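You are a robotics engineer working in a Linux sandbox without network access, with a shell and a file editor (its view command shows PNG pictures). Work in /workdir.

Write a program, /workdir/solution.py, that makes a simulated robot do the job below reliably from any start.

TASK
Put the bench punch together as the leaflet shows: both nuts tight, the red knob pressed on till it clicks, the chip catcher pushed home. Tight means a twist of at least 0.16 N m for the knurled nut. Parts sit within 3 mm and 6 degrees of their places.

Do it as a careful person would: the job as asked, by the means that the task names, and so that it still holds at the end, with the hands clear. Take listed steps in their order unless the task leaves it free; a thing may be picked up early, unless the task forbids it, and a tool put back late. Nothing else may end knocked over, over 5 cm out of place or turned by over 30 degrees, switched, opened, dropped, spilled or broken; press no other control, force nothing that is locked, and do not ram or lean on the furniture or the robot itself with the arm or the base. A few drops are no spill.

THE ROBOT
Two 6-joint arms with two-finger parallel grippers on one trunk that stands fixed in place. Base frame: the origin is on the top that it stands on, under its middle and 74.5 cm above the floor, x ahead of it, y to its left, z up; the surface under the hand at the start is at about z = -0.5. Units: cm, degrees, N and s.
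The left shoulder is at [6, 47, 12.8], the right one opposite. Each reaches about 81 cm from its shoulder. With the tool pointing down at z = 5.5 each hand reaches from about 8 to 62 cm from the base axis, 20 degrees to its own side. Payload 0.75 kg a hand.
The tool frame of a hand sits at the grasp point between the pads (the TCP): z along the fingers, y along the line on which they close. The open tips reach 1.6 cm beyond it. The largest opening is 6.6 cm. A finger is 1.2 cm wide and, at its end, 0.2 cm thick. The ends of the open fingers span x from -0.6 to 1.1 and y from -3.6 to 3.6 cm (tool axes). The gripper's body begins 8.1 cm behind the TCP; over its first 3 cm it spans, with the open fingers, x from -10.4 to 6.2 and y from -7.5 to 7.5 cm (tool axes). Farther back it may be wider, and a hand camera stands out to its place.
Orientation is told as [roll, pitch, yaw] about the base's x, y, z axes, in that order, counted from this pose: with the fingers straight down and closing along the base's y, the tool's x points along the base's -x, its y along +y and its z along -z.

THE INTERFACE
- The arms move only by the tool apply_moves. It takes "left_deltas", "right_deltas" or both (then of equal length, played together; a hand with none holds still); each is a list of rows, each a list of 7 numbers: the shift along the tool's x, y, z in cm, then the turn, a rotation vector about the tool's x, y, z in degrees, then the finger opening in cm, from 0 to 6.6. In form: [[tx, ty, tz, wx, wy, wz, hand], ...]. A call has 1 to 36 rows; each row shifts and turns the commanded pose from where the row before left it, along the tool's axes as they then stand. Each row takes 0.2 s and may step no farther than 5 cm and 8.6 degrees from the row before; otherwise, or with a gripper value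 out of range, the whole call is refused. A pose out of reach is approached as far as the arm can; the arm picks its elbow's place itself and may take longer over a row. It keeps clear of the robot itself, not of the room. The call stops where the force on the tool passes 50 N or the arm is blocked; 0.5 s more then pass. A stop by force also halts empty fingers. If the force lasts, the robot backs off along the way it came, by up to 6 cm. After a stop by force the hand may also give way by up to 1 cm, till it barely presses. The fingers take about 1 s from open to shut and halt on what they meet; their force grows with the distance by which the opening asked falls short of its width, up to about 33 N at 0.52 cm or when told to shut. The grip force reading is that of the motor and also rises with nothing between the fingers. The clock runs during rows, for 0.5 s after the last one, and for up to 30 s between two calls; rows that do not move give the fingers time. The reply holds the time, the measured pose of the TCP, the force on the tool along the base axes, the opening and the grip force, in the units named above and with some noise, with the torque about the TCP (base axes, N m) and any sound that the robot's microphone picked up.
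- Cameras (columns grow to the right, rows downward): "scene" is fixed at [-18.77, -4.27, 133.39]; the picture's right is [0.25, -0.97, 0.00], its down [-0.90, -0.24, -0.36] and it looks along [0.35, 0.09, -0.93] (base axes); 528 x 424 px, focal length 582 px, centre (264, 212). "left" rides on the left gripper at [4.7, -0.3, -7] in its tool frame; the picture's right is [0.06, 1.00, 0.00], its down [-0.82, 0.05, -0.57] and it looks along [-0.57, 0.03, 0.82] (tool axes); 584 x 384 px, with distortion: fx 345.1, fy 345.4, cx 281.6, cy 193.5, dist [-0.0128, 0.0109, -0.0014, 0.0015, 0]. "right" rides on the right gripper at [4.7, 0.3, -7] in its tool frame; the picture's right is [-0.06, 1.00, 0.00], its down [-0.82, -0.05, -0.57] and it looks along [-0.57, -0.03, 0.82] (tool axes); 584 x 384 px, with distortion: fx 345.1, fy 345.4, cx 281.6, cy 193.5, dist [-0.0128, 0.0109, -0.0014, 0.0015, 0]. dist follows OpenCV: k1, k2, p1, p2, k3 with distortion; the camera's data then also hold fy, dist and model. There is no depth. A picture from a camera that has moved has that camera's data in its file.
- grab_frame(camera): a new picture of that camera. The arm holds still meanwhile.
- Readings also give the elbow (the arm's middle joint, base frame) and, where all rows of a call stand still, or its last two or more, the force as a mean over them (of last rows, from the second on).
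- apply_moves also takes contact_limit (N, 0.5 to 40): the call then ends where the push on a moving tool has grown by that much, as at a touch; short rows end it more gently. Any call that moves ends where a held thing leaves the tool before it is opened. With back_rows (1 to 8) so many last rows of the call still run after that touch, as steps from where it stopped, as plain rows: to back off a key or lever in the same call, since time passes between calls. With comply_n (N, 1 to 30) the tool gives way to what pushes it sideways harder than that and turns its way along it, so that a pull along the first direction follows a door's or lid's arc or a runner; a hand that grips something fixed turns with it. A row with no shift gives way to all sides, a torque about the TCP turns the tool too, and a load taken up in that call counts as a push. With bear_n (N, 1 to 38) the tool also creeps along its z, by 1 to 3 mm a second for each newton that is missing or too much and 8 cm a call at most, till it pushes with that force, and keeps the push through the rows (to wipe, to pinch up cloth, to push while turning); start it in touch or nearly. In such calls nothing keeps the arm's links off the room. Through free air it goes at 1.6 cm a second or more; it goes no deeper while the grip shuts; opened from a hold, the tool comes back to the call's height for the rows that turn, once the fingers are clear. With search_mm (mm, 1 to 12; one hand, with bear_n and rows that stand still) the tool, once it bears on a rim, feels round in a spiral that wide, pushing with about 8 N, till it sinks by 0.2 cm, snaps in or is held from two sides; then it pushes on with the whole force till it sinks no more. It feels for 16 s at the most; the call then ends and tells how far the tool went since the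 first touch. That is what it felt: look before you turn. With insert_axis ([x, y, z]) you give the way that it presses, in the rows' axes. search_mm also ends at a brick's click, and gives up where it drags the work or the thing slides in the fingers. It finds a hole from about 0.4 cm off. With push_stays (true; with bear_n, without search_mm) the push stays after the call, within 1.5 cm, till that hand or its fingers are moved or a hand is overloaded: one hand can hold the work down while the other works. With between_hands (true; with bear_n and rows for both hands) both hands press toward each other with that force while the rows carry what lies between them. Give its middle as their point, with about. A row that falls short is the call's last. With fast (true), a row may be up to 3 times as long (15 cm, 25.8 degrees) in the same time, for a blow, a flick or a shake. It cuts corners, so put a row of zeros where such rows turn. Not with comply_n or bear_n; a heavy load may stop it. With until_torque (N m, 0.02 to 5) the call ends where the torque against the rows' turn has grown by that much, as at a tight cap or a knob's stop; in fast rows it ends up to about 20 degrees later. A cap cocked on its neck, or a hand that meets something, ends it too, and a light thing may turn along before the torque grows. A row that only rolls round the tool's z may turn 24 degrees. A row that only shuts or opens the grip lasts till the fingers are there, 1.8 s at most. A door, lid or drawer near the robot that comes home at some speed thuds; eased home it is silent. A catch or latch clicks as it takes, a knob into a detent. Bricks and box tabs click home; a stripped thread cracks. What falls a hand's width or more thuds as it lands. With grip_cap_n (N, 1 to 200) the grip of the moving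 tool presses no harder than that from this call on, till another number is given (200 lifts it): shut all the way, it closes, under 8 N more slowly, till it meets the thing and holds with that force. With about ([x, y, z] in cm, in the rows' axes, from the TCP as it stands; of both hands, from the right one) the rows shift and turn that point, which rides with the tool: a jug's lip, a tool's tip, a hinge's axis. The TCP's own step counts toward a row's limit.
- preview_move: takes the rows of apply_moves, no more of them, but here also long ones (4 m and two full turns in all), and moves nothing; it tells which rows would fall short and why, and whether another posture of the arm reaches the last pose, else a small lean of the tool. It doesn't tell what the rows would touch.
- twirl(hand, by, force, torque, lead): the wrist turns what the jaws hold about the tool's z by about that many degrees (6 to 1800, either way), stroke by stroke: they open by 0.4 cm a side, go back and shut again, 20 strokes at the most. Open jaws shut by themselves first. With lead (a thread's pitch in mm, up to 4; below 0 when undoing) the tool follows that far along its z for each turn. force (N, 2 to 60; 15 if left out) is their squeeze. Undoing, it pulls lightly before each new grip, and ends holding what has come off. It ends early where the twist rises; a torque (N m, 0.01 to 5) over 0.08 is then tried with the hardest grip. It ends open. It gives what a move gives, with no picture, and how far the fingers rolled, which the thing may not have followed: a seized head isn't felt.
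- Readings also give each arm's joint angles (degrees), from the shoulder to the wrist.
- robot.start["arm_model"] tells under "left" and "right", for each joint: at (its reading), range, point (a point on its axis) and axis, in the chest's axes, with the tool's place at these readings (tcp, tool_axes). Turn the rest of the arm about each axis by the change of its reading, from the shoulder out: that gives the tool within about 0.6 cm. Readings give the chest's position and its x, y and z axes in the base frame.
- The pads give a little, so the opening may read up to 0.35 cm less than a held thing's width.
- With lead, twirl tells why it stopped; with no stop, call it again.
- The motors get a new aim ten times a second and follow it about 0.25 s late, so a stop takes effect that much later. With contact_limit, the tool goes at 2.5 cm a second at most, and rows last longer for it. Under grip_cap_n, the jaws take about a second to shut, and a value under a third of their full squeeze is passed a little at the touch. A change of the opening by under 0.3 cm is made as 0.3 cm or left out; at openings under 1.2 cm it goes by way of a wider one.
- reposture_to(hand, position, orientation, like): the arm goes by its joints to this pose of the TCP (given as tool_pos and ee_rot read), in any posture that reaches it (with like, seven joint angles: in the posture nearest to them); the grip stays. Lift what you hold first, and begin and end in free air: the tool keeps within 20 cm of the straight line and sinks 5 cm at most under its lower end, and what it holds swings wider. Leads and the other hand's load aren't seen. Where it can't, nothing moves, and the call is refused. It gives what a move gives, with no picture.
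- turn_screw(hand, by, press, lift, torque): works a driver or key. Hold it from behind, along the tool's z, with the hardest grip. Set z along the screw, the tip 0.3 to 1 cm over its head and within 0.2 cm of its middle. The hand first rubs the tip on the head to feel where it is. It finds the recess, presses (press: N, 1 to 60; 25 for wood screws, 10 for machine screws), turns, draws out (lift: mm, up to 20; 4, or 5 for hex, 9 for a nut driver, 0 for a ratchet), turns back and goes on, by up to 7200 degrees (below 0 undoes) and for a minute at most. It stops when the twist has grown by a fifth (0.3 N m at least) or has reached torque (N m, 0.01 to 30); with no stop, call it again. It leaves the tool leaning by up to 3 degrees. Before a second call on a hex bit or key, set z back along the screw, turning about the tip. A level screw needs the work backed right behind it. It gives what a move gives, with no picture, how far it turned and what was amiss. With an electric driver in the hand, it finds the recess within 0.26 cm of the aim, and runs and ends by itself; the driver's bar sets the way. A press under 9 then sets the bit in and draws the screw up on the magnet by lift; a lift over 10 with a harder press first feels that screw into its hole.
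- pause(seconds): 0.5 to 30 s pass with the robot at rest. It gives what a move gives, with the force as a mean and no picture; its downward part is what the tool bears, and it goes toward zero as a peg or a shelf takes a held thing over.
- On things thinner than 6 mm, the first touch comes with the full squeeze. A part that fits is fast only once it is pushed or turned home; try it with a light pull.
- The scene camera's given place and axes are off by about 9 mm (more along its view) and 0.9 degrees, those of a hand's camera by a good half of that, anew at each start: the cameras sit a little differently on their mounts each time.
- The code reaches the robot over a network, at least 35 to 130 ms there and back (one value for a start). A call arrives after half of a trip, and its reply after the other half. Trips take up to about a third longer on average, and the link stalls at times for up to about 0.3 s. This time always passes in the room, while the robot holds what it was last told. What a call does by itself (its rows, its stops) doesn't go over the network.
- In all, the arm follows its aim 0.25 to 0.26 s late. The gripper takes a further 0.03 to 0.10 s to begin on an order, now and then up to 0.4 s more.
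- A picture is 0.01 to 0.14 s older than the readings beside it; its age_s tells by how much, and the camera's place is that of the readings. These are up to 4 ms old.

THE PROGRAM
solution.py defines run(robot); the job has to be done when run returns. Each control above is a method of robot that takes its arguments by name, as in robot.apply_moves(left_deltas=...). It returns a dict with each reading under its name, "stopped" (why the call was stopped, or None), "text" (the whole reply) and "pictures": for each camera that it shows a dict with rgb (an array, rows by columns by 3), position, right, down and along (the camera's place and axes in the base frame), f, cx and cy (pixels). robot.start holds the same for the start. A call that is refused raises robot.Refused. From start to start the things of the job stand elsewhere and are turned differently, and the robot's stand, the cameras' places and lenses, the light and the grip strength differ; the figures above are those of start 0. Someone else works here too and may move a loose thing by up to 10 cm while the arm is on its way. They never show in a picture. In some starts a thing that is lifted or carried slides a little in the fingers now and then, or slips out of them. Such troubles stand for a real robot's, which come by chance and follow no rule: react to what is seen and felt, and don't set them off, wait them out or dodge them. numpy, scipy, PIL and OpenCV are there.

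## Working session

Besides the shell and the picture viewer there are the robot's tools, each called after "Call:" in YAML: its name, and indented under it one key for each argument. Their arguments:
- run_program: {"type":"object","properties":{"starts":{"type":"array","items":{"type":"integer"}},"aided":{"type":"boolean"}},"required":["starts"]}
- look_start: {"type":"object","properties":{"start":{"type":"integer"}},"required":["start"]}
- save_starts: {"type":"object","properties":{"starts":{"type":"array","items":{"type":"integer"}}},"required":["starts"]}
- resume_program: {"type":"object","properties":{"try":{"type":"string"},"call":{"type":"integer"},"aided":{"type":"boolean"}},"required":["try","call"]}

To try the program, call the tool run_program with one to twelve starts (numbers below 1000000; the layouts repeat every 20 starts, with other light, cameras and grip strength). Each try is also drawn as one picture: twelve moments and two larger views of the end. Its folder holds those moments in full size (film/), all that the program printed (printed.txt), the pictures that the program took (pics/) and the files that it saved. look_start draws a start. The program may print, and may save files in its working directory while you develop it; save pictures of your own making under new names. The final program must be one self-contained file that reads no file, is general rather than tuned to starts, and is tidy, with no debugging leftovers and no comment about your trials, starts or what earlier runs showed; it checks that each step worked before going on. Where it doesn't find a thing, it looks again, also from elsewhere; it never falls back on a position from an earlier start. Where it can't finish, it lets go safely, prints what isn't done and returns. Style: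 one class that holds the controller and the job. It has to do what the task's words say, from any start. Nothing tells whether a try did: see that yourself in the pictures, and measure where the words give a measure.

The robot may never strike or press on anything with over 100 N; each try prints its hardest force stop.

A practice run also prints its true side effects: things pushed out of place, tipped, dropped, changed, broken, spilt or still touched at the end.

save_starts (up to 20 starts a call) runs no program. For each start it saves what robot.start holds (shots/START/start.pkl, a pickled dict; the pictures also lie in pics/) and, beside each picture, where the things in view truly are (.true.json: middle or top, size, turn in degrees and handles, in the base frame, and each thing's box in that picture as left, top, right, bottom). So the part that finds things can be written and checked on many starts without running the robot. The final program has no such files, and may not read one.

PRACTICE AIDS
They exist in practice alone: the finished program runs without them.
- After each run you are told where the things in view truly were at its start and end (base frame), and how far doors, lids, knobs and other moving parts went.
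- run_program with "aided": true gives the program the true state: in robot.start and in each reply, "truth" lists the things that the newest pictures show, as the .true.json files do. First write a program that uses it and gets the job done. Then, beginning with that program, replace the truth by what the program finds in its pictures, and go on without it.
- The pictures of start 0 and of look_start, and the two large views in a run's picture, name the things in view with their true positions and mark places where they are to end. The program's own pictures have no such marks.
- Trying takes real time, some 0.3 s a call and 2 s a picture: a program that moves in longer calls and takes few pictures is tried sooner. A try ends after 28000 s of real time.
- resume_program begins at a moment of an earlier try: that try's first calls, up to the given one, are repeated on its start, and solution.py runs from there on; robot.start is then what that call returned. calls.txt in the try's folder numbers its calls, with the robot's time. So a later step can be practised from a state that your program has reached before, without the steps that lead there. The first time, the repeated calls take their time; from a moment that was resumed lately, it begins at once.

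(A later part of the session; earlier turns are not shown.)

```bash
cd /workdir && cat src/g_see.py | head -260
```

```text
    # ------------------------------------------------------------------------ looking

    def look(self, hand):
        picture = self.robot.grab_frame(camera=hand.name)["pictures"][hand.name]
        view = make_view(picture)
        view.hand, view.read = hand, inverse(hand.chain, camera_pose(picture) @ hand.told_mount)
        view.load = self.load_of(hand)
        if view.read is None:
            view.read = hand.read
        mask_fingers(view, hand.finger_mount, hand.width)
        return view

    def camera(self, view):
        """The pose of the bench in a view's camera frame."""
        if view.hand is None:
            return view.fixed
        return view.hand.mount @ inv(forward(view.hand.chain, view.read + view.hand.offsets))

    def stance(self, hand, point, lean, roll, spin):
        """An orientation of the tool at a point: leaning away from the shoulder and sideways, spun about itself."""
        return turn(EZ, heading(point - hand.chain.shoulder)) @ turn(EX, roll) @ turn(EY, 180 - lean) @ turn(EZ, spin)

    def effort(self, hand, joints):
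        return np.abs(joints - self.joints(hand)).max() / 100

    def look_at(self, hand, point, distance, cost, ignore=()):
        """Take a picture of a point from the free place with the least cost(line of sight, tool pose), if any."""
        options, lens = [], inv(hand.mount)
        for angles in itertools.product((-10, 5, 20, 35, 50), (-20, 0, 20), range(-160, 161, 20)):
            pose = self.stance(hand, point, *angles)
            pose = shift(point - apply(pose @ lens, EZ * distance)) @ pose
            joints = self.solve(hand, pose)
            if joints is not None:
                options.append((cost((pose @ lens)[:3, 2], pose) + self.effort(hand, joints), joints, pose @ lens))
        for _, joints, eye in sorted(options, key=lambda option: option[0]):
            sight_line = point + np.outer(np.arange(2.5, distance, 0.5), -eye[:3, 2])
            if (self.room_at(sight_line, ignore).min() > 0.3
                    and self.clearances(hand, [joints], hand.width, self.load_of(hand)).min() > TRAVEL_GAP
                    and self.route(hand, joints) is not None):
                self.travel(hand, joints)
                return [self.look(hand)]
        return []

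    def fit(self, thing, views, pose, spread, reaches=(8, 5, 3, 2, 2), pivot=None):
        """Fit a thing to the views; spread counts along the axes of the pivot, or else along the thing's own."""
        pivot, sightings = pose if pivot is None else pivot, []
        for view in views:
            camera = self.camera(view)
            view.blockers = [(other, inv(camera @ other.pose)) for other in self.things if other.pose is not None]
            if view.load:
                view.blockers.append((view.load[0], inv(view.hand.mount @ view.load[1])))
            sightings.append((view, thing, camera, inv(pivot) @ pose))
            if thing is self.base:
                sightings += [(view, rider, camera, inv(pivot) @ pose @ STEPS[rider.step].seat)
                              for rider in self.all_of("guide", "bar") if rider.step is not None]
        found = fit_pose(pivot, sightings, spread, reaches)
        found.kind, found.pose = thing.kind, found.pose @ inv(pivot) @ pose
        found.merit = found.count * (1 - 0.4 / max(found.share, 0.01)) * thing.shape.spacing * (1 + 0.4 * (thing.kind == "spring"))
        return found

    def match(self, shape, views, poses, offsets, blur, detail=70):
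        """Try each pose at all offsets; returns (score, pose at its best offset) with the best first."""
        cameras, ranking = [self.camera(view) for view in views], []
        for pose in poses:
            sums, counts = np.zeros((2, len(offsets)))
            for view, camera in zip(views, cameras):
                placed, steps = camera @ pose, offsets @ camera[:3, :3].T
                middles = apply(placed, shape.middle) + steps
                ahead = np.all(np.abs(middles[:, :2]) < middles[:, 2:] * [0.85, 0.6] + norm(shape.high - shape.middle), axis=1)
                if not ahead.any():
                    continue
                points, tangents = outline(shape, apply(inv(placed), -steps[ahead].mean(0)))
                if len(points):
                    chosen = np.linspace(0, len(points) - 1, detail).astype(int)
                    fits, seen = match_shifts(view, apply(placed, points[chosen]), tangents[chosen] @ placed[:3, :3].T,
                                              steps[ahead], blur)
                    sums[ahead] += fits
                    counts[ahead] += seen
            scores = sums / (counts + 0.5 * detail * np.sqrt(len(views)) + 1)
            ranking.append((scores.max(), shift(offsets[scores.argmax()]) @ pose))
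        return sorted(ranking, key=lambda entry: -entry[0])

    # ------------------------------------------------------------------------ calibration

    def calibrate_mount(self, hand):
        """Find where the camera really sits from the fingers in its picture."""
        fingers, view = finger_edges(hand.width), make_view(self.robot.start["pictures"][hand.name])
        told, offsets = hand.told_mount, lattice(span(1.6, 0.08), span(1.6, 0.08), span(2.4, 0.2))
        fits, _ = match_shifts(view, apply(told, fingers.shape.points[::3]),
                               fingers.shape.tangents[::3] @ told[:3, :3].T, offsets, 2.5)
        hand.mount = hand.finger_mount = fit_pose(shift(offsets[fits.argmax()]) @ told,
                                                  [(view, fingers, np.eye(4), np.eye(4))], [0.4] * 3 + [0.3] * 3).pose

    def sight(self, thing, view, guesses, reaches=(10, 6, 4, 3, 2, 2)):
        """Note where one picture shows a fixture, as a clue to the errors of the joints' readings."""
        self.sightings = [old for old in self.sightings if old.read is not view.read or old.thing is not thing]
        found = max((self.fit(thing, [view], guess, [1.5] * 3 + [4] * 3, reaches) for guess in guesses),
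                    key=lambda fit: fit.count * fit.share)
        if found.share > 0.45 and found.count > 70:
            noise = found.covariance + np.diag([0.05] * 3 + [0.15] * 3) ** 2
            self.sightings.append(Record(thing=thing, hand=view.hand, read=view.read, seen=self.camera(view) @ found.pose,
                                         whiten=inv(np.linalg.cholesky(noise))))
            if thing.pose is None:
                thing.pose = self.on_table(found.pose)

    def adjust(self):
        """Solve for the joint offsets, camera mounts, table height and fixture poses that explain all sightings."""
        fixtures = self.all_of(*FIXTURES)
        spread = np.r_[np.tile([2.0] * 6 + [0.05] * 3 + [0.3] * 3, 2), 1.0, [100.0] * 3 * len(fixtures)]
        for tolerance in (100, 30, 10, 4, 4, 4):
            strayed = np.hstack([np.r_[hand.offsets, to_twist(inv(hand.finger_mount) @ hand.mount)] for hand in self.hands]
                                + [self.table + 0.5, np.zeros(3 * len(fixtures))])
            slopes, gaps = [np.diag(1 / spread)], [-strayed / spread]
            for sighting in self.sightings:
                hand, pose = sighting.hand, sighting.thing.pose
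                *frames, tool = link_frames(hand.chain, sighting.read + hand.offsets)
                slope, arm, place = np.zeros((6, len(spread))), 12 * (hand is self.hands[1]), 25 + 3 * FIXTURES.index(sighting.thing.kind)
                for joint, (link, axis) in enumerate(zip(frames, JOINT_AXES)):
                    slope[:, arm + joint] = -adjoint(inv(pose) @ link)[:, 3 + axis]
                slope[:, arm + 6:arm + 12] = adjoint(inv(pose) @ tool)
                slope[[2, 0, 1, 5], [24, place, place + 1, place + 2]] = 1
                gap = sighting.whiten @ to_twist(inv(hand.mount @ inv(tool) @ pose) @ sighting.seen)
                sighting.error = norm(gap)
                weight = (1 + (sighting.error / tolerance) ** 2) ** -0.5
                slopes.append(weight * sighting.whiten @ slope)
                gaps.append(weight * gap)
            step = np.linalg.lstsq(np.vstack(slopes), np.hstack(gaps), rcond=None)[0]
            for hand, change in zip(self.hands, step[:24].reshape(2, 12)):
                hand.offsets, hand.mount = hand.offsets + change[:6], hand.mount @ from_twist(change[6:])
            self.table += step[24]
            for thing, (x, y, yaw) in zip(fixtures, step[25:].reshape(-1, 3)):
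                if thing.pose is not None:
                    thing.pose = thing.pose @ from_twist([x, y, step[24], 0, 0, yaw])

    def calibrate_arm(self, hand):
        """Look at the base from many sides and learn from it how far the joints are from their readings."""
        base, middle, views = self.base, np.array([28, 0, self.table]), []
        for distance, *angles in ((38, 25, 0, 150), (29, 20, 20, 100), (30, 5, 0, 40), (34, 5, -20, -20),
                                  (26, 25, 20, -80), (24, 40, -15, -150)):
            point = middle if base.pose is None else apply(base.pose, EZ * DECK_Z)
            wish = self.stance(hand, point, *np.multiply(angles, (1, -SIDES[hand.name], -SIDES[hand.name])))
            for view in self.look_at(hand, point, distance, lambda _, pose: 9 * norm((pose - wish)[:3, :3]), [base]):
                if base.pose is None:
                    poses, reach = [shift(middle) @ turn(EZ, yaw) for yaw in range(0, 360, 5)], 16
                else:
                    poses, reach = [base.pose @ turn(EZ, yaw) for yaw in span(12, 4)], 6
                ranking = self.match(base.shape, [view], poses, lattice(span(reach, 0.5), span(reach, 0.5)), 3, 200)
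                self.sight(base, view, [pose for _, pose in ranking[:reach // 2]])
                self.adjust()
                views.append(view)
        if base.pose is None:
            raise RuntimeError("the base was not found")
        for view in views:
            self.sight(base, view, [base.pose], (5, 3, 2, 2))
        self.adjust()
        log("calibrated", hand.name, hand.offsets, self.table, np.array([s.error for s in self.sightings]))  #dbg
        return views

    # ------------------------------------------------------------------------ finding things

    def floor_at(self, points):
        """The height of what lies under each point: the table, a board, the base or a flat part."""
        heights = np.full(len(points), self.table)
        for thing in self.all_of(*FIXTURES, *FLAT):
            if thing.pose is not None:
                local = apply(inv(thing.pose), np.c_[points[:, :2], heights])[:, :2]
                for box in thing.shape.boxes:
                    inside = np.all((local > box[:2, 0]) & (local < box[:2, 1]), axis=1)
                    top = local @ thing.pose[2, :2] + thing.pose[2, 2] * box[2, 1] + thing.pose[2, 3]
                    heights = np.where(inside, np.maximum(heights, top), heights)
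        return heights

    def views_of(self, point, views, most):
        """The views that show a point best: near, and with its surroundings in the picture."""
        ranking = []
        for view in views:
            local = apply(self.camera(view), point + lattice(span(1.5, 1.5), span(1.5, 1.5)))
            view.blockers = [(thing, inv(self.camera(view) @ thing.pose))
                             for thing in self.all_of("base", "leaflet") if thing.pose is not None]
            ranking.append((in_sight(view, local).mean() ** 2 / norm(local[4]), view))
        return [view for worth, view in sorted(ranking, key=lambda entry: -entry[0])[:most] if worth > 0.008]

    def warmth(self, points, views):
        """How much redder than blue the views show each point: near 1 for yellow and red, 0 for grey."""
        sums, counts = np.zeros((2, len(points)))
        for view in views:
            local, view.blockers = apply(self.camera(view), points), []
            red, _, blue = np.float32(sample(view.rgb, project(view, local))).T
            seen = in_sight(view, local)
            sums, counts = sums + seen * (red - blue) / (red + 10), counts + seen
        return sums / np.maximum(counts, 1)

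    def find_leaflet(self, views):
        """Find the leaflet that stands behind the work, so that the arms keep clear of it."""
        leaflet = self.all_of("leaflet")[0]
        poses = [turn(EZ, yaw - 90) @ turn(EX, 61) for yaw in span(30, 2)]
        offsets = lattice(np.arange(32, 66, 0.6), span(36, 0.6), [self.table + 0.4])
        best = max((self.fit(leaflet, views, pose, [0.5] * 3 + [1] * 3)
                    for _, pose in self.match(leaflet.shape, views, poses, offsets, 4, 150)[:5]), key=lambda fit: fit.merit)
        log("leaflet", best.share, best.merit, best.pose[:3, 3])  #dbg
        if best.merit > max(10, leaflet.merit):
            leaflet.pose, leaflet.merit = best.pose, best.merit

    def strange_edges(self, view, opaque):
        """For each pixel: direction and curl of the edges that no known thing explains, and whether the bench shows."""
        camera, view.blockers = self.camera(view), []
        known = [thing for thing in self.things if thing.pose is not None]
        rows, columns = np.indices(view.free.shape)[:, 2::4, 2::4]
        rays = np.c_[columns.ravel(), rows.ravel(), np.ones(rows.size)] @ inv(view.lens).T * 90
        clear = np.uint8(apply(inv(camera), unit(rays) * 46)[:, 2] < self.table)
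        for thing in [Record(kind="stand", shape=STAND, pose=np.eye(4))] + known:
            if thing.kind in ("stand", "leaflet", *opaque):
                back = inv(camera @ thing.pose)
                clear[hidden_by(thing.shape, apply(back, rays), back[:3, 3], 1.5 if thing.kind == "leaflet" else 0.35)] = 0
        free = view.free * cv2.resize(clear.reshape(rows.shape), view.free.shape[::-1])
        edges = np.float32(edge_field(view, 0)) * free[..., None]
        for thing in known:
            for pixel in visible_edges(view, thing, camera @ thing.pose)[1]:
                cv2.circle(edges, np.round(pixel).astype(int).tolist(), 5, (0, 0), -1)
        strength = norm(edges, axis=2, keepdims=True)
        spread = cv2.GaussianBlur(np.dstack([edges, strength]) * strength ** 2 / 1e4, (0, 0), 9)
        curl = spread[..., 2] - norm(spread[..., :2], axis=2)
        return np.dstack([cv2.GaussianBlur(edges, (0, 0), 5) * 12, (curl - np.median(curl)) * free, free])

    def overviews(self, views, heights, opaque=SOLID):
        """The strange edges of all views merged as if seen from far above, once for each height over the table."""
        downward = frame(np.c_[-EY, -EX, -EZ], [30, 0, 1000 + self.table])
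        lens, totals = np.array([[4000, 0, 240], [0, 4000, 128], [0, 0, 1.0]]), np.zeros((len(heights), 256, 480, 4))
        for view in views:
            edges, link = self.strange_edges(view, opaque), self.camera(view) @ downward
            edges[..., :2] = edges[..., :2] @ turn(EZ, 2 * heading([link[0, 0] + link[1, 1], link[1, 0] - link[0, 1]]))[:2, :2]
            for total, height in zip(totals, heights):
                warp = view.lens @ (link[:3, :3] @ inv(lens) * (1000 - height) + np.outer(link[:3, 3], EZ))
                total += cv2.warpPerspective(edges, warp, (480, 256), flags=cv2.WARP_INVERSE_MAP)
        rows, columns = np.indices((256, 480)).reshape(2, -1)
        points = apply(downward, np.c_[columns, rows, np.ones(len(rows))] @ inv(lens).T * 1000)
        return [Record(hand=None, fixed=inv(downward), lens=lens, points=points,
                       fields={1: np.int16(np.dstack([2 * mean[..., :2] * (mean[..., 3:] > 0), np.ones((256, 480))]))},
                       density=cv2.GaussianBlur(mean[..., 2], (0, 0), 1.5).ravel())
                for mean in totals / (totals[..., 3:] + 0.7)]

    def settle_flat(self, thing, views, pose):
        """The best fit of a board or a flat part near a pose; a part may lean on something."""
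        free, views = thing.kind in FLAT, self.views_of(pose[:3, 3], views, 6)
        offsets = lattice(span(2.4, 0.3), span(1.2, 0.3), span(1.2 * free, 0.3)) @ pose[:3, :3].T
        poses = [pose @ about(thing.shape.middle, turn(EX, roll) @ turn(EY, pitch))
                 for roll in span(30 * free, 10) for pitch in span(4 * free, 4)]
        return max((self.fit(thing, views, pose, [1] * 3 + [0.2 + 6 * free] * 2 + [4])
                    for _, pose in self.match(thing.shape, views, poses, offsets, 3, 100)[:3]), key=lambda fit: fit.merit)

    def find_flat(self, thing, views):
        """Search the views for a board or a flat part, anywhere and turned any way."""
        thing.pose, top, ranking, fits = None, np.median(thing.shape.boxes[:1 + 3 * (thing.kind == "catcher"), 2, 1]), [], []
        lifts = np.array([0.0] if thing.kind in BOARDS else [0, 0.8, 1.7])
        turns = [turn(EZ, yaw) for yaw in range(0, 180 if thing.kind in ("bar", "guide") else 360, 3)]
        offsets = lattice(np.arange(8, 58, 0.7), span(56, 0.7), [self.table])
        if thing.kind in FLAT:
            offsets = offsets[(self.warmth(offsets + 2 * EZ, views) > 0.4) == (thing.kind == "bar")]
        for lift, overview in zip(lifts, self.overviews(views, lifts + top)):
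```

```bash
cd /workdir && cat src/g_see.py | tail -n +261
```

```text
            ranking += self.match(thing.shape, [overview], turns, offsets + lift * EZ, 1, 80)
        while ranking and len(fits) < 6:
            _, pose = max(ranking, key=lambda entry: entry[0])
            ranking = [entry for entry in ranking if norm((entry[1] - pose)[:2] * [10, 0, 0, 1]) > 1.5]
            fits.append(self.settle_flat(thing, views, pose))
            fits[-1].merit *= fits[-1].pose[2, 3] > self.table - 0.4
        best = max(fits, key=lambda fit: fit.merit)
        log("flat", thing.kind, best.share, np.array([f.merit for f in fits]), best.pose[:3, 3])  #dbg
        if best.merit > 10:
            thing.pose = best.pose

    def identify(self, views, spot):
        """The best fit of any round part, lying in any way, to what the views show at a spot."""
        views, fits = self.views_of(spot, views, 4), []
        if not views:
            return None
        floors = np.unique(np.round(self.floor_at(spot + lattice(span(1.6, 0.8), span(1.6, 0.8))), 1))[:3]
        blur = 2 if norm(apply(self.camera(views[0]), spot)) > 20 else 3
        for kind, rests in RESTS.items():
            part, steps = make_thing(kind), span(1.6, 0.2) * (1.5 if kind == "knob" else 1)
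            offsets = lattice(spot[0] + steps, spot[1] + steps, floors)
            poses = [resting(part.shape, turn(EZ, 360 * i / count) @ turn(EY, tilt)) for tilt, count in rests for i in range(count)]
            for _, pose in self.match(part.shape, views, poses, offsets, blur, 48)[:4]:
                fits.append(self.fit(part, views, pose, [0.5] * 3 + [10, 10, 0.01], (6, 4, 3, 2, 2)))
        fits.sort(key=lambda fit: -fit.merit)
        dbg.fits = fits  #dbg
        return fits[0]

    def gather(self, views, opaque=SOLID):
        """Add to the known things the round parts that the views show where edges curl for no known reason."""
        tried = [np.zeros(3)]
        for _ in range(4):
            overviews = self.overviews(views, (0.8, 1.8, 3.0) if opaque is SOLID else (1.8, 4.0, 6.5), opaque)
            points, density = overviews[0].points, np.max([overview.density for overview in overviews], axis=0)
            density *= (points[:, 0] > 1) & (cdist(points, tried).min(1) > 1.3)
            for _ in range(7):
                if density.max() < 1.2 or sum(part.merit > SURE for part in self.all_of(*ROUND)) >= ROUND_PARTS:
                    return
                tried.append(points[density.argmax()])
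                found = self.identify(views, np.r_[tried[-1][:2], self.floor_at(tried[-1][None]) + 1])
                log("spot", density.max(), tried[-1][:2], found and (found.kind, round(found.merit), round(float(found.share), 2)))  #dbg
                density *= norm(points - tried[-1], axis=1) > 3.2
                if found and found.merit > SURE / 2:
                    self.note(make_thing(found.kind, found.pose, found.merit))

    def note(self, part):
        """Keep a newly seen round part in mind; of two that would fill the same room, the surer one stays."""
        core = 0.8 * part.shape.points + 0.2 * part.shape.middle
        rivals = [other for other in self.all_of(*ROUND) if other.pose is not None and other is not part
                  and distance_to(other.shape, apply(inv(other.pose) @ part.pose, core)).min() < 0]
        if all(rival.merit < part.merit for rival in rivals):
            self.forget(part, *rivals)
            self.things.append(part)

    def forget(self, *parts):
        self.things = [thing for thing in self.things if not any(thing is part for part in parts)]

    def survey(self, hand, places, facing=0):
        """Pictures from above of the places (x, y), if need be with the camera facing a given way along x."""
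        self.park(self.other(hand))
        hand.opening = OPEN
        return [view for x, y in places for view in self.look_at(
            hand, np.array([x, y, self.table]), 29, lambda sight, _: 6 * abs(sight[2] + 0.9) - 4 * facing * sight[0],
            self.all_of(*BOARDS, *SOLID))]

    def learn_bench(self):
        """Calibrate both arms and find out where everything lies."""
        views = []
        for hand in self.hands:
            self.calibrate_mount(hand)
        for hand in self.hands:
            self.park(self.other(hand))
            self.find_leaflet(self.calibrate_arm(hand))
            views += self.survey(hand, SURVEY * [1, SIDES[hand.name]])
        for view in views:
            self.sight(self.base, view, [self.base.pose])
        self.adjust()
        for kind in ("parts board", "bar", "catcher", "bar board", "guide"):
            self.find_flat(self.all_of(kind)[0], views)
        for reaches in ((10, 6, 4, 3, 2, 2), (4, 3, 2)):
            for board in self.lying(*BOARDS):
                board.pose = self.on_table(board.pose)
                for view in views:
                    self.sight(board, view, [board.pose], reaches)
            self.adjust()
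        for part in self.lying(*FLAT):
            part.pose = self.fit(part, self.views_of(part.pose[:3, 3], views, 5), part.pose, [0.5] * 3 + [3] * 3).pose
        log("bench", self.hands[0].offsets, self.hands[1].offsets, self.table, self.base.pose[:2, 3], heading(self.base.pose[:, 0]))  #dbg
        self.sightings = []
        self.gather(views)

    def lying(self, *kinds):
        """The things of these kinds that lie loose at a known place."""
        return [thing for thing in self.all_of(*kinds) if thing.pose is not None and thing.step is None]

    def on_table(self, pose):
        return shift(pose[:2, 3], self.table) @ turn(EZ, heading(pose[:3, 0]))

    def nearer_hand(self, point):
        return min(self.hands, key=lambda hand: norm(hand.chain.shoulder - point) + 0.5 * norm(self.tool(hand)[:3, 3] - point))

    def close_view(self, hand, part, views):
        """One more picture of a part from near by, from a side that the views do not show yet."""
        sights = [inv(self.camera(view))[:3, 2] for view in views]
        self.park(self.other(hand))
        hand.opening = OPEN
        return self.look_at(hand, middle_of(part), 24 if part.kind in FLAT else 15, lambda sight, _: (
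            3 * abs(sight[2] + 0.75) + 5 * sum(max(0, sight @ other - 0.7) for other in sights)), [part])

    def inspect(self, part):
        """Look at a loose part until it is plain what it is and how it lies; False if it is not there."""
        spot, pose, kind, views, found = middle_of(part), part.pose, part.kind, [], None
        for count in range(1, 5):
            views += self.close_view(self.nearer_hand(spot), part, views)
            if count > 1:
                part.pose = None
                if kind in FLAT:
                    turned = [pose @ about(1.135 * EY, turn(EZ, 180))] * (kind == "catcher")
                    found = max((self.settle_flat(part, views, guess) for guess in [pose] + turned), key=lambda fit: fit.merit)
                else:
                    found = self.identify(views, spot)
                part.pose = pose
                if found and (found.merit > 11 or found.merit < count):
                    break
        log("inspect", kind, len(views), *((found.kind, found.share, found.merit, "tilt", angle_between(found.pose[:3, 2], EZ), found.pose[:3, 3], (found.pose - pose)[:3, 3]) if found else ()))  #dbg
        if not found or found.merit < 7:
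            self.lose(part, spot)
            return False
        part.kind, part.shape, part.pose, part.merit = found.kind, SHAPES[found.kind], found.pose, SURE + 2 * found.merit
        if kind in ROUND:
            self.note(part)
        return part.kind == kind

    def lose(self, part, spot):
        self.last_seen[part.kind], part.pose, part.step = spot, None, None
        if part.kind in ROUND:
            self.forget(part)

    def missing(self, kind):
        """How many of the parts of a kind that are still to be fitted lie at no known place."""
        return sum(STEPS[number].kind == kind for number in self.open_steps()) - len(self.lying(kind))

    def comb(self, kind, views):
        """Search the views for a missing part, and take a closer look at doubtful things."""
        if kind in FLAT:
            return self.find_flat(self.all_of(kind)[0], views)
        for opaque in (SOLID, ROUND):
            if self.missing(kind) > 0:
                self.gather(views, opaque)
                self.clear_doubts(kind)

    def clear_doubts(self, kind):
        for part in self.lying(*ROUND):
            if kind in ROUND and part.merit <= SURE and self.missing(kind) > 0:
                self.inspect(part)

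    def search(self, kind):
        """Look for a missing part: around where it was last seen, among the doubtful things, then everywhere."""
        spot = self.last_seen.pop(kind, None)
        if spot is not None and self.missing(kind) > 0:
            self.comb(kind, self.survey(self.nearer_hand(spot), spot[:2] + [(0, 0), (-7, -7), (-7, 7), (7, 7), (7, -7)]))
        if not self.lying(kind):
            self.clear_doubts(kind)
        for facing in (1, -1):
            if not self.lying(kind):
                self.comb(kind, [view for hand in self.hands
                                 for view in self.survey(hand, WIDE_SURVEY * [1, SIDES[hand.name]], facing)])
        if not self.lying(kind):
            raise RuntimeError("no %s was found" % kind)

    def track_base(self, views, reach=1.5):
        """Follow the base, which slides easily; returns its pose as these views show it."""
        base, steps = self.base, span(reach, 0.08 + reach / 40)
        poses = [base.pose @ turn(EZ, yaw) for yaw in span(4 * reach, 1.5 + reach / 6)]
        guesses = [pose for _, pose in self.match(base.shape, views, poses, lattice(steps, steps), 3, 400)[:2]]
        stayed, *moved = [self.fit(base, views, guess, [0.15, 0.15, 0.06, 0.3, 0.3, 0.5]) for guess in [base.pose] + guesses]
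        found = max(moved + [stayed], key=lambda fit: fit.merit + (3 + 0.15 * abs(fit.merit)) * (fit is stayed))
        log("  base", found.share, found.count, found is stayed, to_twist(inv(base.pose) @ found.pose))  #dbg
        if found.merit < -6:
            raise RuntimeError("the base is not where it was")
        if found.merit < 2:
            return base.pose
        base.pose = self.on_table(found.pose)
        for thing in self.things:
            if thing.step is not None:
                thing.pose = base.pose @ STEPS[thing.step].seat
        return found.pose
```

```bash
cd /workdir && cat src/h_hand.py
```

```text
    # ------------------------------------------------------------------------ planning grips

    def grips_for(self, part):
        """The ways in which either hand can hold a part, with what it costs to move it and to fit it so."""
        pitches = {*span(140 if part.kind in ROUND else 40, 10), *span(7.5 * (part.kind == "nut"), 2.5)}
        for hand, (point, width, spins), pitch in itertools.product(self.hands, HOLDS[part.kind], sorted(pitches)):
            twirls = part.kind == "nut" and abs(pitch) <= 10
            spheres = gripper_spheres(width + LEEWAY, inv(hand.mount)[:3, 3])
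            usual = point == HOLDS[part.kind][0][0]
            handling = REGRIP / 2 + 0.6 * (not usual) + norm(hand.chain.shoulder - part.pose[:3, 3]) / 200
            fitting = twirls * (pitch / 2) ** 2 if usual and (twirls or part.kind != "nut") else np.inf
            for spin in spins:
                pose = shift(PADS * [not twirls, 1, 1]) @ turn(EY, 180 + pitch) @ turn(EZ, spin) @ inv(shift(point))
                if (distance_to(part.shape, apply(inv(pose), spheres[:, :3])) - spheres[:, 3]).min() > 0.2:
                    yield Record(hand=hand, pose=pose, width=width, handling=handling, fitting=fitting)

    def posture_cost(self, hand, tool):
        joints = self.solve(hand, tool) if tool[2, 2] < -0.58 else None
        if joints is None:
            return np.inf
        return (0.1 + (angle_between(tool[:3, 2], -EZ) / 40) ** 2 + 3 * tool[2, 1] ** 2 + 0.3 * (joints[5] / 170) ** 2
                + sum(np.abs(joints - old).max() < 12 for old in hand.tried))

    def hold_cost(self, part, grip, tool, away):
        """How cramped it is to hold a part with the tool at a pose and to shift it by away; infinite if impossible."""
        hand = grip.hand
        path = [self.solve(hand, pose) for pose in (tool, tool @ shift(0, 0, -1.5), tool @ shift(0, 0, -3),
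                                                    shift(away / 2) @ tool, shift(away) @ tool)]
        if any(joints is None for joints in path):
            return np.inf
        room = np.minimum(self.clearances(hand, path, grip.width + LEEWAY, ignore=[part]).min(0),
                          self.clearances(hand, path[:1], grip.width, ignore=[part])[0])
        wanted = 0.4 + 0.07 * (1.5 - gripper_spheres(grip.width, inv(hand.mount)[:3, 3])[:, 2])
        margin = min((room[:len(wanted)] / wanted).min(), room[len(wanted):].min() / 2, 1)
        stretch = max(0, 55 - min(joints[2] for joints in path)) / 20
        return np.inf if margin < 0 else 4 * (1 - margin) ** 2 + stretch ** 2 + 20 * max(0, stretch - 1)

    def handiest(self, part, options, away):
        """Of some ways (grip, tool pose) to hold a part, the one with the easiest posture and the most room."""
        best = (np.inf, None)
        for cost, grip, tool in sorted(((self.posture_cost(grip.hand, tool), grip, tool) for grip, tool in options),
                                       key=lambda option: option[0]):
            if cost < best[0]:
                best = min(best, (cost + self.hold_cost(part, grip, tool, away), (grip, tool)), key=lambda option: option[0])
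        if best[1] is None:
            raise RuntimeError("there is no room for the hand at the %s" % part.kind)
        return best[1]

    def best_turned(self, hand, poses, away):
        """Of some poses for the held part, turned in any way that leaves it looking the same, the handiest."""
        grip = Record(hand=hand, width=hand.girth)
        tools = [tool for pose in poses for tool in pose @ SYMMETRIES[hand.held.kind] @ inv(hand.grip)]
        return self.handiest(hand.held, [(grip, tool) for tool in tools], away)[1] @ hand.grip

    def free_places(self, part):
        """Poses on bare spots of the table where a part can be set down, to be taken anew or by the other hand."""
        grid = lattice(np.arange(9, 44, 2), span(34, 2), [self.table])
        attitudes = [turn(EZ, yaw) @ turn(EY, 90 * (part.kind in ROUND)) for yaw in range(0, 360, 30)]
        for attitude in attitudes + [np.eye(4)] * (part.kind != "pin"):
            rest = resting(part.shape, attitude)
            points = apply(rest, part.shape.points[::len(part.shape.points) // 24])
            room = self.room_at((grid[:, None] + points).reshape(-1, 3), [part]).reshape(len(grid), -1).min(1)
            for y in (-22, -6, 6, 22):
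                worth = np.minimum(room, 5) - 0.3 * norm(grid[:, :2] - [15, y], axis=1) - 100 * (room < 1.6)
                yield shift(grid[worth.argmax()]) @ rest

    def plan(self, part, step):
        """The first move of the easiest series that takes a part to its step's place or, with no step, to a bare spot.

        Poses of the part and grips are the nodes of a graph. Its links are first priced by posture alone, and are
        checked for room only when they lie on the best way.
        """
        grips, links = list(self.grips_for(part)), {}
        poses = [part.pose, *self.free_places(part)] + ([self.base.pose @ step.seat] if step else [])
        for (i, pose), (j, grip) in itertools.product(enumerate(poses), enumerate(grips, len(poses))):
            final = bool(step) and pose is poses[-1]
            extra, away = (grip.fitting, pose[:3, :3] @ step.entry + 1.8 * EZ) if final else (grip.handling, LIFT)
            options = [Record(cost=extra + self.posture_cost(grip.hand, tool), tool=tool, grip=grip, away=away, final=final,
                              checked=False) for tool in pose @ SYMMETRIES[part.kind] @ inv(grip.pose) if tool[2, 2] < -0.58]
            if options:
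                links[i, j] = sorted(options, key=lambda option: option.cost)
        costs = np.full((len(poses) + len(grips),) * 2, np.inf)
        for link, options in links.items():
            costs[link] = options[0].cost
        while True:
            totals, before = dijkstra(costs, directed=False, indices=0, return_predecessors=True)
            nodes = [len(poses) - 1 if step else 1 + totals[1:len(poses)].argmin()]
            if np.isinf(totals[nodes[0]]):
                return None
            while nodes[0]:
                nodes.insert(0, before[nodes[0]])
            way = [(min(pair), max(pair)) for pair in zip(nodes, nodes[1:])]
            link = next((link for link in way[-1:] + way if not links[link][0].checked), None)
            if link is None:
                take, put = links[way[0]][0], links[way[1]][0]
                log("plan", part.kind, totals[nodes[-1]] - REGRIP / 2, *["%s%d:%.1f" % (links[l][0].grip.hand.name[0], angle_between(links[l][0].tool[:3, 2], -EZ), links[l][0].cost) for l in way], put.tool[:2, 3])  #dbg
                return Record(cost=totals[nodes[-1]], grip=take.grip, tool=take.tool, goal=put.tool @ put.grip.pose, final=put.final)
            option = links[link][0]
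            option.cost, option.checked = option.cost + self.hold_cost(part, option.grip, option.tool, option.away), True
            links[link].sort(key=lambda option: option.cost)
            costs[link] = links[link][0].cost

    # ------------------------------------------------------------------------ handling

    def grasp(self, part, grip, tool):
        hand = grip.hand
        hand.tried.append(self.reach(hand, tool))
        hand.girth, hand.opening = grip.width, grip.width + LEEWAY
        self.travel(hand, self.reach(hand, tool @ shift(0, 0, -3)))
        found = self.fit(part, [self.look(hand)], part.pose, [0.2, 0.2, 0.02, 0.2, 0.2, 0.1 if part.kind in ROUND else 1],
                         (10, 6, 4, 2, 2), tool @ shift(PADS))
        log("  before grip", found.share, found.count, to_twist(inv(tool) @ found.pose @ inv(part.pose) @ tool))  #dbg
        if found.share < 0.3:
            raise RuntimeError("the %s is no longer where it was seen" % part.kind)
        tool = found.pose @ inv(part.pose) @ tool
        self.sneak(hand, tool, -1.5 * tool[:3, 2])
        self.set_opening(hand, 0)
        log("  gripped", part.kind, hand.width, hand.girth)  #dbg
        hand.held, hand.grip, part.pose = part, inv(self.tool(hand)) @ tool @ grip.pose, None
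        if not self.has_hold(hand):
            self.let_go(hand)
            raise RuntimeError("the fingers missed the %s" % part.kind)
        return hand

    def pick(self, part, move):
        self.park(self.other(move.grip.hand))
        hand = self.grasp(part, move.grip, move.tool)
        self.glide(hand, shift(LIFT) @ self.tool(hand), 0.4)
        self.check_grip(hand, self.look(hand))

    def has_hold(self, hand):
        return -0.5 < hand.width - hand.girth < 0.2

    def check_grip(self, hand, view):
        """See how the part sits between the fingers."""
        part, tool = hand.held, inv(self.camera(view)) @ hand.mount
        if not self.has_hold(hand):
            raise RuntimeError("the %s has slipped" % part.kind)
        poses = [tool @ about(PADS, turn(EY, pitch)) @ hand.grip for pitch in span(24, 4)]
        offsets = lattice(span(0.8, 0.08), span(0.16, 0.08), span(0.9, 0.1)) @ tool[:3, :3].T
        guesses = [tool @ hand.grip] + [pose for _, pose in self.match(part.shape, [view], poses, offsets, 3, 150)[:2]]
        stayed, *slid = [self.fit(part, [view], guess, [0.2, 0.1, 0.1, 1.5, 5, 1], (10, 6, 4, 2, 2), tool @ shift(PADS))
                         for guess in guesses]
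        trust = 0.2 if part.kind == "spring" else 0.07
        found = max(slid + [stayed], key=lambda fit: fit.share * (fit.count > 0.7 * stayed.count) + trust * (fit is stayed))
        log("  in hand", part.kind, found.share, found.count, found is stayed, to_twist(inv(tool @ shift(PADS)) @ found.pose @ inv(hand.grip) @ shift(PADS)))  #dbg
        if found.share > 0.3:
            hand.grip = inv(tool) @ found.pose

    def let_go(self, hand):
        part, hand.held = hand.held, None
        part.pose = self.tool(hand) @ hand.grip
        self.set_opening(hand, hand.girth + LEEWAY)
        self.glide(hand, self.tool(hand) @ shift(0, 0, -3), 0.5)

    def carry(self, hand, pose):
        self.travel(hand, self.reach(hand, pose @ inv(hand.grip)))

    def put_down(self, hand, pose):
        self.carry(hand, shift(0, 0, 2.5) @ pose)
        self.check_grip(hand, self.look(hand))
        self.glide(hand, shift(0, 0, 0.6) @ pose @ inv(hand.grip), 0.4)
        self.glide(hand, shift(0, 0, -0.15) @ pose @ inv(hand.grip), 0.1, touching=True)
        self.let_go(hand)

    def set_aside(self, part):
        move = self.inspect(part) and self.plan(part, None)
        if move:
            self.pick(part, move)
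            self.put_down(move.grip.hand, move.goal)
        return bool(move)

    def fetch(self, step):
        """Get a part into a hand that can fit it, setting it down and taking it anew if need be."""
        part = None
        for _ in range(10):
            if part is None:
                self.search(step.kind)
                part = min(self.lying(step.kind), key=lambda loose: (
                    norm(middle_of(loose) - self.base.pose[:3, 3]) / 10 - loose.pose[2, 2] + 5 * (loose.merit <= SURE)))
            if not self.inspect(part):
                part = None
                continue
            move = self.plan(part, step)
            if move is None:
                neighbours = [other for other in self.lying(*ROUND, *FLAT) if other is not part]
                neighbours.sort(key=lambda other: distance_to(other.shape, apply(inv(other.pose), [middle_of(part)]))[0])
                if not any(self.set_aside(other) for other in neighbours[:2]):
                    break
                continue
            self.pick(part, move)
            if move.final:
                return move.grip.hand
            self.put_down(move.grip.hand, move.goal)
        raise RuntimeError("no way was found to hold the %s" % step.kind)
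```

```bash
cd /workdir && cat src/i_job.py; cat build.py; cat dev/dbg.py dev/x_nut.py dev/x_full.py
```

```text
    # ------------------------------------------------------------------------ fitting parts

    def gauge(self, hand, seat):
        """Look at the held part and the base together; returns the part's place as this arm finds it here."""
        view = self.look(hand)
        self.check_grip(hand, view)
        view.load = self.load_of(hand)
        return self.track_base([view]) @ seat

    def gaps(self, hand, place):
        """Where the spots that have to fit are, seen from where they belong."""
        spots = np.outer(PAIR, EX) * POST_X if hand.held.kind in ("guide", "bar") else np.zeros((1, 3))
        return apply(inv(place) @ self.tool(hand) @ hand.grip, spots) - spots

    def height(self, hand, place):
        return self.gaps(hand, place)[:, 2].max()

    def lower(self, hand, place, height, pace=0.08):
        """Take the held part straight down to a height over its place, or until something stops it."""
        drop = self.gaps(hand, place)[:, 2].mean() - height
        self.glide(hand, shift(-drop * place[:3, 2]) @ self.tool(hand), pace, touching=True)
        log("  down", height, self.gaps(hand, place))  #dbg

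    def mate(self, hand, seat, entry):
        """Offer the held part up to its hole or post, a little differently each time, until it sinks in."""
        kind = hand.held.kind
        depth, hover = {"nut": (0.2, 1.8), "pin": (0.5, 3.6)}.get(kind, (0.4, 1.8))
        self.carry(hand, self.base.pose @ seat @ shift(0, 0, entry + hover))
        place = self.gauge(hand, seat)
        if kind == "pin":
            self.sneak(hand, place @ shift(0, 0, entry + 2.4) @ inv(hand.grip), 0.6 * EZ)
            self.lower(hand, place, entry + 1.2)
        for attempt in range(12):
            aside = turn(EZ, 137 * attempt)[:3, 0] * 0.03 * np.sqrt(attempt)
            self.sneak(hand, place @ shift(aside + (entry + 0.4) * EZ) @ inv(hand.grip), (0.6 if kind == "pin" else 1.0) * EZ)
            log("  hover", attempt, self.gaps(hand, place) - entry * EZ)  #dbg
            self.lower(hand, place, entry - 0.8)
            if entry - depth - 0.1 < self.height(hand, place) < entry:
                self.lower(hand, place, entry - 1.2, 0.2)
            place = self.gauge(hand, seat)
            log("  seen", self.gaps(hand, place) - entry * EZ, dbg.truth(self, kind))  #dbg
            if self.height(hand, place) < entry - depth:
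                return place
            self.glide(hand, shift(0, 0, 0.9) @ self.tool(hand), 0.3)
        raise RuntimeError("the %s would not go in" % kind)

    def slide_down(self, hand, seat, place):
        """Take a part that has entered down to its place; where it binds, ease it back and set it level."""
        for attempt in range(16):
            height = self.height(hand, place)
            if height < 0.3:
                return
            self.glide(hand, place @ shift(0, 0, max(height - 1.2, -0.35)) @ inv(hand.grip), 0.2, touching=True)
            log("  slide", self.gaps(hand, place))  #dbg
            if self.height(hand, place) > max(0.3, height - 0.4):
                place = self.gauge(hand, seat)
                log("  bound", self.gaps(hand, place), to_twist(inv(place) @ self.tool(hand) @ hand.grip), dbg.truth(self, hand.held.kind))  #dbg
                if self.height(hand, place) > 0.3:
                    rock = turn(turn(EZ, 137 * attempt)[:3, 0] * [1, hand.held.kind in ROUND, 0], 1.5)
                    self.glide(hand, place @ shift(0, 0, self.height(hand, place) + 0.3) @ rock @ inv(hand.grip), 0.1, touching=True)
                    place = self.gauge(hand, seat)
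        raise RuntimeError("the %s sticks" % hand.held.kind)

    def set_spring(self, hand, seat, entry):
        self.carry(hand, self.base.pose @ shift(0, 0, entry + 1.8) @ seat)
        place = self.gauge(hand, seat)
        for _ in range(3):
            self.sneak(hand, shift(0, 0, entry + 0.35) @ place @ inv(hand.grip), EZ)
            if norm(self.gaps(hand, place)[0, :2]) < 0.07:
                break
        self.glide(hand, shift(0, 0, -0.25) @ place @ inv(hand.grip), 0.08, touching=True)
        log("  down", self.gaps(hand, place)[0])  #dbg

    def twist(self, hand):
        return self.tool(hand)[:3, 2] @ self.reply[hand.name + "_moment"] * -1

    def screw_down(self, hand, seat, place):
        """Turn the nut down its thread stroke by stroke, until it stands a twist well over that asked for."""
        friction = None
        for _ in range(14):
            self.bear(hand, -5 * EZ)
            stuck = not self.roll(hand, 160, 9, until_torque=0.12)
            for _ in range(8 * (stuck and friction is not None)):
                self.bear(hand, -8 * EZ) if _ == 0 else None
                self.roll(hand, hand.aim[5] + 1.2, 1)
                log("  twist", self.twist(hand), friction, hand.aim[5], hand.read[5], self.gaps(hand, place))  #dbg
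                if self.twist(hand) > friction + 1.8 * TIGHT:
                    return self.bear(hand, 0 * EZ)
            self.bear(hand, 0 * EZ)
            self.check_grip(hand, self.look(hand))
            log("  stroke", self.gaps(hand, place), dbg.truth(self, "nut"))  #dbg
            nut = self.tool(hand) @ hand.grip
            self.set_opening(hand, hand.girth + 1.6)
            self.roll(hand, -168, 23)
            friction = abs(self.twist(hand))
            upright = swing(self.tool(hand)[:3, 2], -EZ) @ self.tool(hand)
            error = apply(upright, PADS * [0.1, 1, 1]) - apply(nut, 0.9 * EZ)
            log("  back", error, friction)  #dbg
            if norm(error * [1, 1, 0.5]) > 0.15:
                self.sneak(hand, shift(-error) @ upright, 0.6 * EZ)
            self.set_opening(hand, 0)
            hand.grip = inv(self.tool(hand)) @ nut
            if not self.has_hold(hand):
                break
        raise RuntimeError("the nut did not come tight")

    def draw_near(self, step):
        """Slide the base a little if no arm reaches over a step's place with its fingers straight down."""
        def spare(pose):
            return max(hand.chain.upper + hand.chain.fore
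                       - norm(apply(pose @ step.seat, (5 + hand.chain.hand) * EZ) - hand.chain.shoulder) for hand in self.hands)

        base = self.base
        if spare(base.pose) > 1.3:
            return
        own, feet = [base] + [thing for thing in self.things if thing.step is not None], base.shape.points[::8]
        moves = sorted(lattice(span(3, 0.5), span(3, 0.5), span(16, 2)), key=lambda move: (
            norm(move / [5, 5, 30]) + max(0, 2.5 - spare(shift(move[:2], 0) @ base.pose @ turn(EZ, move[2]))) ** 2))
        goal = max((shift(x, y, 0) @ base.pose @ turn(EZ, yaw) for x, y, yaw in moves[:60]),
                   key=lambda pose: min(self.room_at(apply(pose, feet), own).min(), 0.5))
        grip, tool = self.handiest(base, [(grip, base.pose @ inv(grip.pose)) for grip in self.grips_for(base)],
                                   (goal - base.pose)[:3, 3])
        log("draw", spare(base.pose), spare(goal), to_twist(inv(base.pose) @ goal), grip.hand.name)  #dbg
        self.park(self.other(grip.hand))
        hand = self.grasp(base, grip, tool)
        self.glide(hand, goal @ inv(hand.grip), 0.15, touching=True)
        self.let_go(hand)
        self.track_base(self.survey(hand, [base.pose[:2, 3]]), 4)

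    def press_home(self, hand, knob):
        """Press on the knob with the shut fingers, harder and harder, until it clicks."""
        top = apply(knob.pose, knob.shape.high[2] * EZ)
        tools = [shift(top) @ self.stance(hand, top, lean, 0, spin) @ shift(-TIPS)
                 for lean in range(0, 31, 5) for spin in range(-150, 151, 30)]
        _, tool = self.handiest(knob, [(Record(hand=hand, width=0), tool) for tool in tools], 2 * EZ)
        self.travel(hand, self.reach(hand, shift(0, 0, 2) @ tool))
        self.set_opening(hand, 0)
        self.sneak(hand, shift(0, 0, 0.4) @ tool, EZ)
        self.glide(hand, shift(0, 0, -0.4) @ tool, 0.1, touching=True)
        for force in (10, 18, 24, 28, 32, 36, 40):
            if not self.clicked():
                self.bear(hand, -force * EZ)
        self.bear(hand, 0 * EZ)
        self.glide(hand, shift(0, 0, 2.5) @ tool, 0.3)

    def clicked(self):
        return "snap" in self.heard or "click" in self.heard

    def slide_in(self, hand, seat, entry):
        """Bring the catcher in with its far end dipped, so that this end keeps to the floor of the low slot."""
        dipped = about(hand.held.shape.high[1] * EY, turn(EX, -6))
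        self.carry(hand, self.base.pose @ seat @ shift(0, -entry - 0.5, 1.8) @ dipped)
        place = self.gauge(hand, seat)
        self.sneak(hand, place @ shift(0, -entry, 0.4) @ dipped @ inv(hand.grip), EZ)
        for pose in (shift(0, -entry, -0.35) @ dipped, shift(0, 2.3 - entry, -0.75) @ dipped, shift(0, -2.5, 0), shift(0, 0.9, 0)):
            self.glide(hand, place @ pose @ inv(hand.grip), 0.15, touching=True)
            self.look(hand)  #dbg
            log("  slid", to_twist(inv(place) @ self.tool(hand) @ hand.grip), np.array(self.reply[hand.name + "_wrist_force"]), dbg.truth(self, "catcher"))  #dbg

    # ------------------------------------------------------------------------ the job

    def confirm(self, hand, part, seat):
        """Look whether a part that was let go sits at its place."""
        part.pose, views = self.base.pose @ seat, []
        for _ in range(3):
            views += self.close_view(hand, part, views)
            place = self.track_base(views) @ seat
            found = self.fit(part, views, place, [0.2] * 3 + [5, 5, 2 if part.kind in FLAT else 0.01])
            off = norm(apply(found.pose - place, part.shape.middle))
            log("confirm", part.kind, found.share, found.count, off, to_twist(inv(place) @ found.pose), dbg.truth(self, part.kind))  #dbg
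            if len(views) > 1 and found.share > 0.45 and off < 0.3 and angle_between(found.pose[:3, 2], place[:3, 2]) < 6:
                return True
        return False

    def do_step(self, number):
        step = STEPS[number]
        if step.kind == "nut":
            self.draw_near(step)
        hand = self.fetch(step)
        part, entry, self.heard = hand.held, norm(step.entry), ""
        seat = inv(self.base.pose) @ self.best_turned(hand, [self.base.pose @ step.seat], self.base.pose[:3, :3] @ step.entry + 1.8 * EZ)
        if step.kind == "spring":
            self.set_spring(hand, seat, entry)
        elif step.kind == "catcher":
            self.slide_in(hand, seat, entry)
        else:
            (self.screw_down if step.kind == "nut" else self.slide_down)(hand, seat, self.mate(hand, seat, entry))
        self.let_go(hand)
        if step.kind == "knob":
            self.press_home(hand, part)
        if not self.confirm(hand, part, seat):
            raise RuntimeError("the %s does not sit right" % step.kind)
        part.step = number
        for hand in self.hands:
            hand.tried = []
        log("DONE", number, step.kind)  #dbg

    def recover(self):
        """Get the hands empty and clear, and make sure of the base."""
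        for hand in self.hands:
            part = hand.held
            if part and hand.width < hand.girth / 3:
                hand.held = None
                self.lose(part, self.tool(hand)[:3, 3])
            if self.clearances(hand, [self.joints(hand)], hand.width, self.load_of(hand)).min() < 1:
                self.glide(hand, shift(LIFT) @ self.tool(hand), 0.4)
            if hand.held:
                self.put_down(hand, self.best_turned(hand, self.free_places(part), LIFT))
        hand = self.nearer_hand(self.base.pose[:3, 3])
        self.track_base(self.survey(hand, [self.base.pose[:2, 3]]), 12)

    def open_steps(self):
        return [number for number in range(len(STEPS)) if all(thing.step != number for thing in self.things)]

    def work(self):
        failures = [0] * len(STEPS)
        while self.open_steps() and max(failures) < 4:
            number = self.open_steps()[0]
            try:
                if failures[number]:
                    self.recover()
                self.do_step(number)
            except (RuntimeError, self.robot.Refused) as trouble:
                log("TROUBLE", number, trouble)  #dbg
                failures[number] += 1

    def assemble(self):
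        self.learn_bench()
        self.work()
        for hand in self.hands:
            self.park(hand)
"""build.py            -> final solution.py (no debug lines)
   build.py dev [exp]  -> solution.py with logging, run() taken from dev/<exp>.py"""
import sys,glob
def text(dev):
    s=''.join(open(f).read() for f in sorted(glob.glob('/workdir/src/*.py')))
    if dev: return "import os,sys;os.environ['OPENBLAS_NUM_THREADS']='1';sys.path.insert(0,'/workdir/dev');import dbg;from dbg import log;"+s
    return ''.join(l for l in s.splitlines(True) if not l.rstrip().endswith('#dbg'))
if __name__=='__main__':
    dev=len(sys.argv)>1
    s=text(dev)
    if dev: s+='\n\n'+open('/workdir/dev/%s.py'%(sys.argv[2] if len(sys.argv)>2 else 'x_full')).read()
    compile(s,'solution.py','exec');open('/workdir/solution.py','w').write(s);print(len(s.splitlines()),'lines')
import os,pickle,time,numpy as np,cv2
cv2.setNumThreads(1)
_S={'A':None,'n':0}
def fmt(a):
    if isinstance(a,(float,np.floating)): return '%.2f'%a
    if isinstance(a,np.ndarray): return '['+' '.join('%.2f'%x for x in a.ravel())+']'
    return str(a)
def log(*a):
    A=_S['A'];t=A.reply['time'] if A else 0
    line='%4d %5.0f %4.0f '%(_S['n'],t,time.process_time())+' '.join(fmt(x) for x in a)
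    if _S.get('echo'): print(line)
    else: open('log.txt','a').write(line+'\n')
def state(A):
    ix=lambda t:None if t is None else [o is t for o in A.things].index(True)
    return dict(table=A.table,things=[{k:v for k,v in vars(t).items() if k not in('shape','views')} for t in A.things],
        hands=[{**{k:v for k,v in vars(h).items() if k not in('held',)},'held':ix(h.held)} for h in A.hands])
def restore(A,s):
    A.table=s['table']
    mk=type(A).__init__.__globals__['make_thing'];A.things=[mk(d['kind']) for d in s['things']];A.base=A.all_of('base')[0]
    for t,d in zip(A.things,s['things']): vars(t).update(d)
    for h,d in zip(A.hands,s['hands']):
        vars(h).update(d);h.held=None if d['held'] is None else A.things[d['held']]
def keep(A,hand,picture): pass
class Spy:
    """records every call with the controller's state before it"""
    def __init__(s,robot,first=None):
        s.r=robot;s.start=robot.start;s.Refused=robot.Refused;s.truth={}
        s.f=open('calls.pkl','wb');pickle.dump(dict(n=0,name='start',reply=robot.start,first=first),s.f);s.last=robot.start.get('truth')
    def __getattr__(s,name):
        def call(**kw):
            st=pickle.dumps(state(_S['A'])) if _S['A'] else None
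            r=getattr(s.r,name)(**kw);_S['n']+=1
            if r.get('truth'): s.last=r['truth']
            q=dict(r);q['pictures']={c:{k:v for k,v in p.items() if k!='rgb'} for c,p in (r.get('pictures') or {}).items()}
            pickle.dump(dict(n=_S['n'],name=name,kw=kw,reply=q,state=st),s.f);s.f.flush()
            extra=[l for l in r['text'].split('\n') if l.strip() and not l.startswith(('left_','right_','chest','time')) and 'joints allow' not in l]
            if name!='grab_frame' and (extra or r['stopped']): log('  >>',name,r['stopped'],' / '.join(extra)[:400])
            return r
        return call
def calls(d):
    o=[]
    with open(d+'/calls.pkl','rb') as f:
        while True:
            try:o.append(pickle.load(f))
            except Exception:return o
KIND={'bench punch base':'base','chip catcher':'catcher','guide block':'guide','press bar':'bar','die bush':'bush','punch spring':'spring','cutter pin':'pin','knurled nut':'nut','palm knob':'knob','punch parts board':'parts board','punch bar board':'bar board','punch leaflet':'leaflet'}
def resume(robot,cls,run,n):
    """controller as it stood after call n of an earlier run"""
    C=calls('/workdir/runs/'+run);now=robot.start
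    first=C[0].get('first') or C[0]['reply']
    spy=Spy(robot,first);spy.start=first;A=cls(spy)
    c=([c for c in C if c['n']==n+1] or C[-1:])[0];restore(A,pickle.loads(c['state']))
    for h,d in zip(A.hands,pickle.loads([c for c in C if c['n']==n][0]['state'])['hands']): h.aim,h.play,h.opening=d['aim'],d['play'],d['opening']
    A.take_readings([c for c in C if c['n']<=n and 'left_tool_pos' in c['reply']][-1]['reply']);_S['A']=A;_S['n']=n
    return A
def truth(A,kind):
    L=getattr(A.robot,'last',None) or [];b=[t for t in L if KIND[t['name']]=='base']
    if not b: return ''
    a=np.radians(b[0]['yaw']);R=np.array([[np.cos(a),np.sin(a),0],[-np.sin(a),np.cos(a),0],[0,0,1]]);o=np.r_[b[0]['centre'][:2],b[0]['foot_top_z'][0]]
    R=A.base.pose[:3,:3].T
    P=[(R@(t['centre']-o),(t['tilt'],t['yaw'])) for t in L if KIND[t['name']]==kind]
    return 'TRUE '+' '.join(fmt(p)+'t%d y%d'%t for p,t in P if abs(p[0])<14 and abs(p[1])<12)+' base '+fmt(o-A.base.pose[:3,3])
import traceback
def run(robot):
    A=dbg.resume(robot,PunchAssembler,'013_start35',572)
    try:
        h=A.hands[0]
        for k in A.hands: k.tried=[]
        f=A.fetch;A.fetch=lambda s:h;d=A.draw_near;A.draw_near=lambda s:0
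        A.screw_down=lambda h,s,p:A.roll(h,150,8);c=A.confirm;A.confirm=lambda *a:True
        A.do_step(8);A.confirm=c;A.fetch=f
        for n in (10,11,):
            try: A.do_step(n)
            except RuntimeError as e: log('TROUBLE',e)
    except Exception: log(traceback.format_exc());print('EXC')
import traceback
def run(robot):
    robot=dbg.Spy(robot);A=PunchAssembler(robot);dbg._S['A']=A
    try: A.assemble()
    except Exception: log(traceback.format_exc());print('EXC')
```

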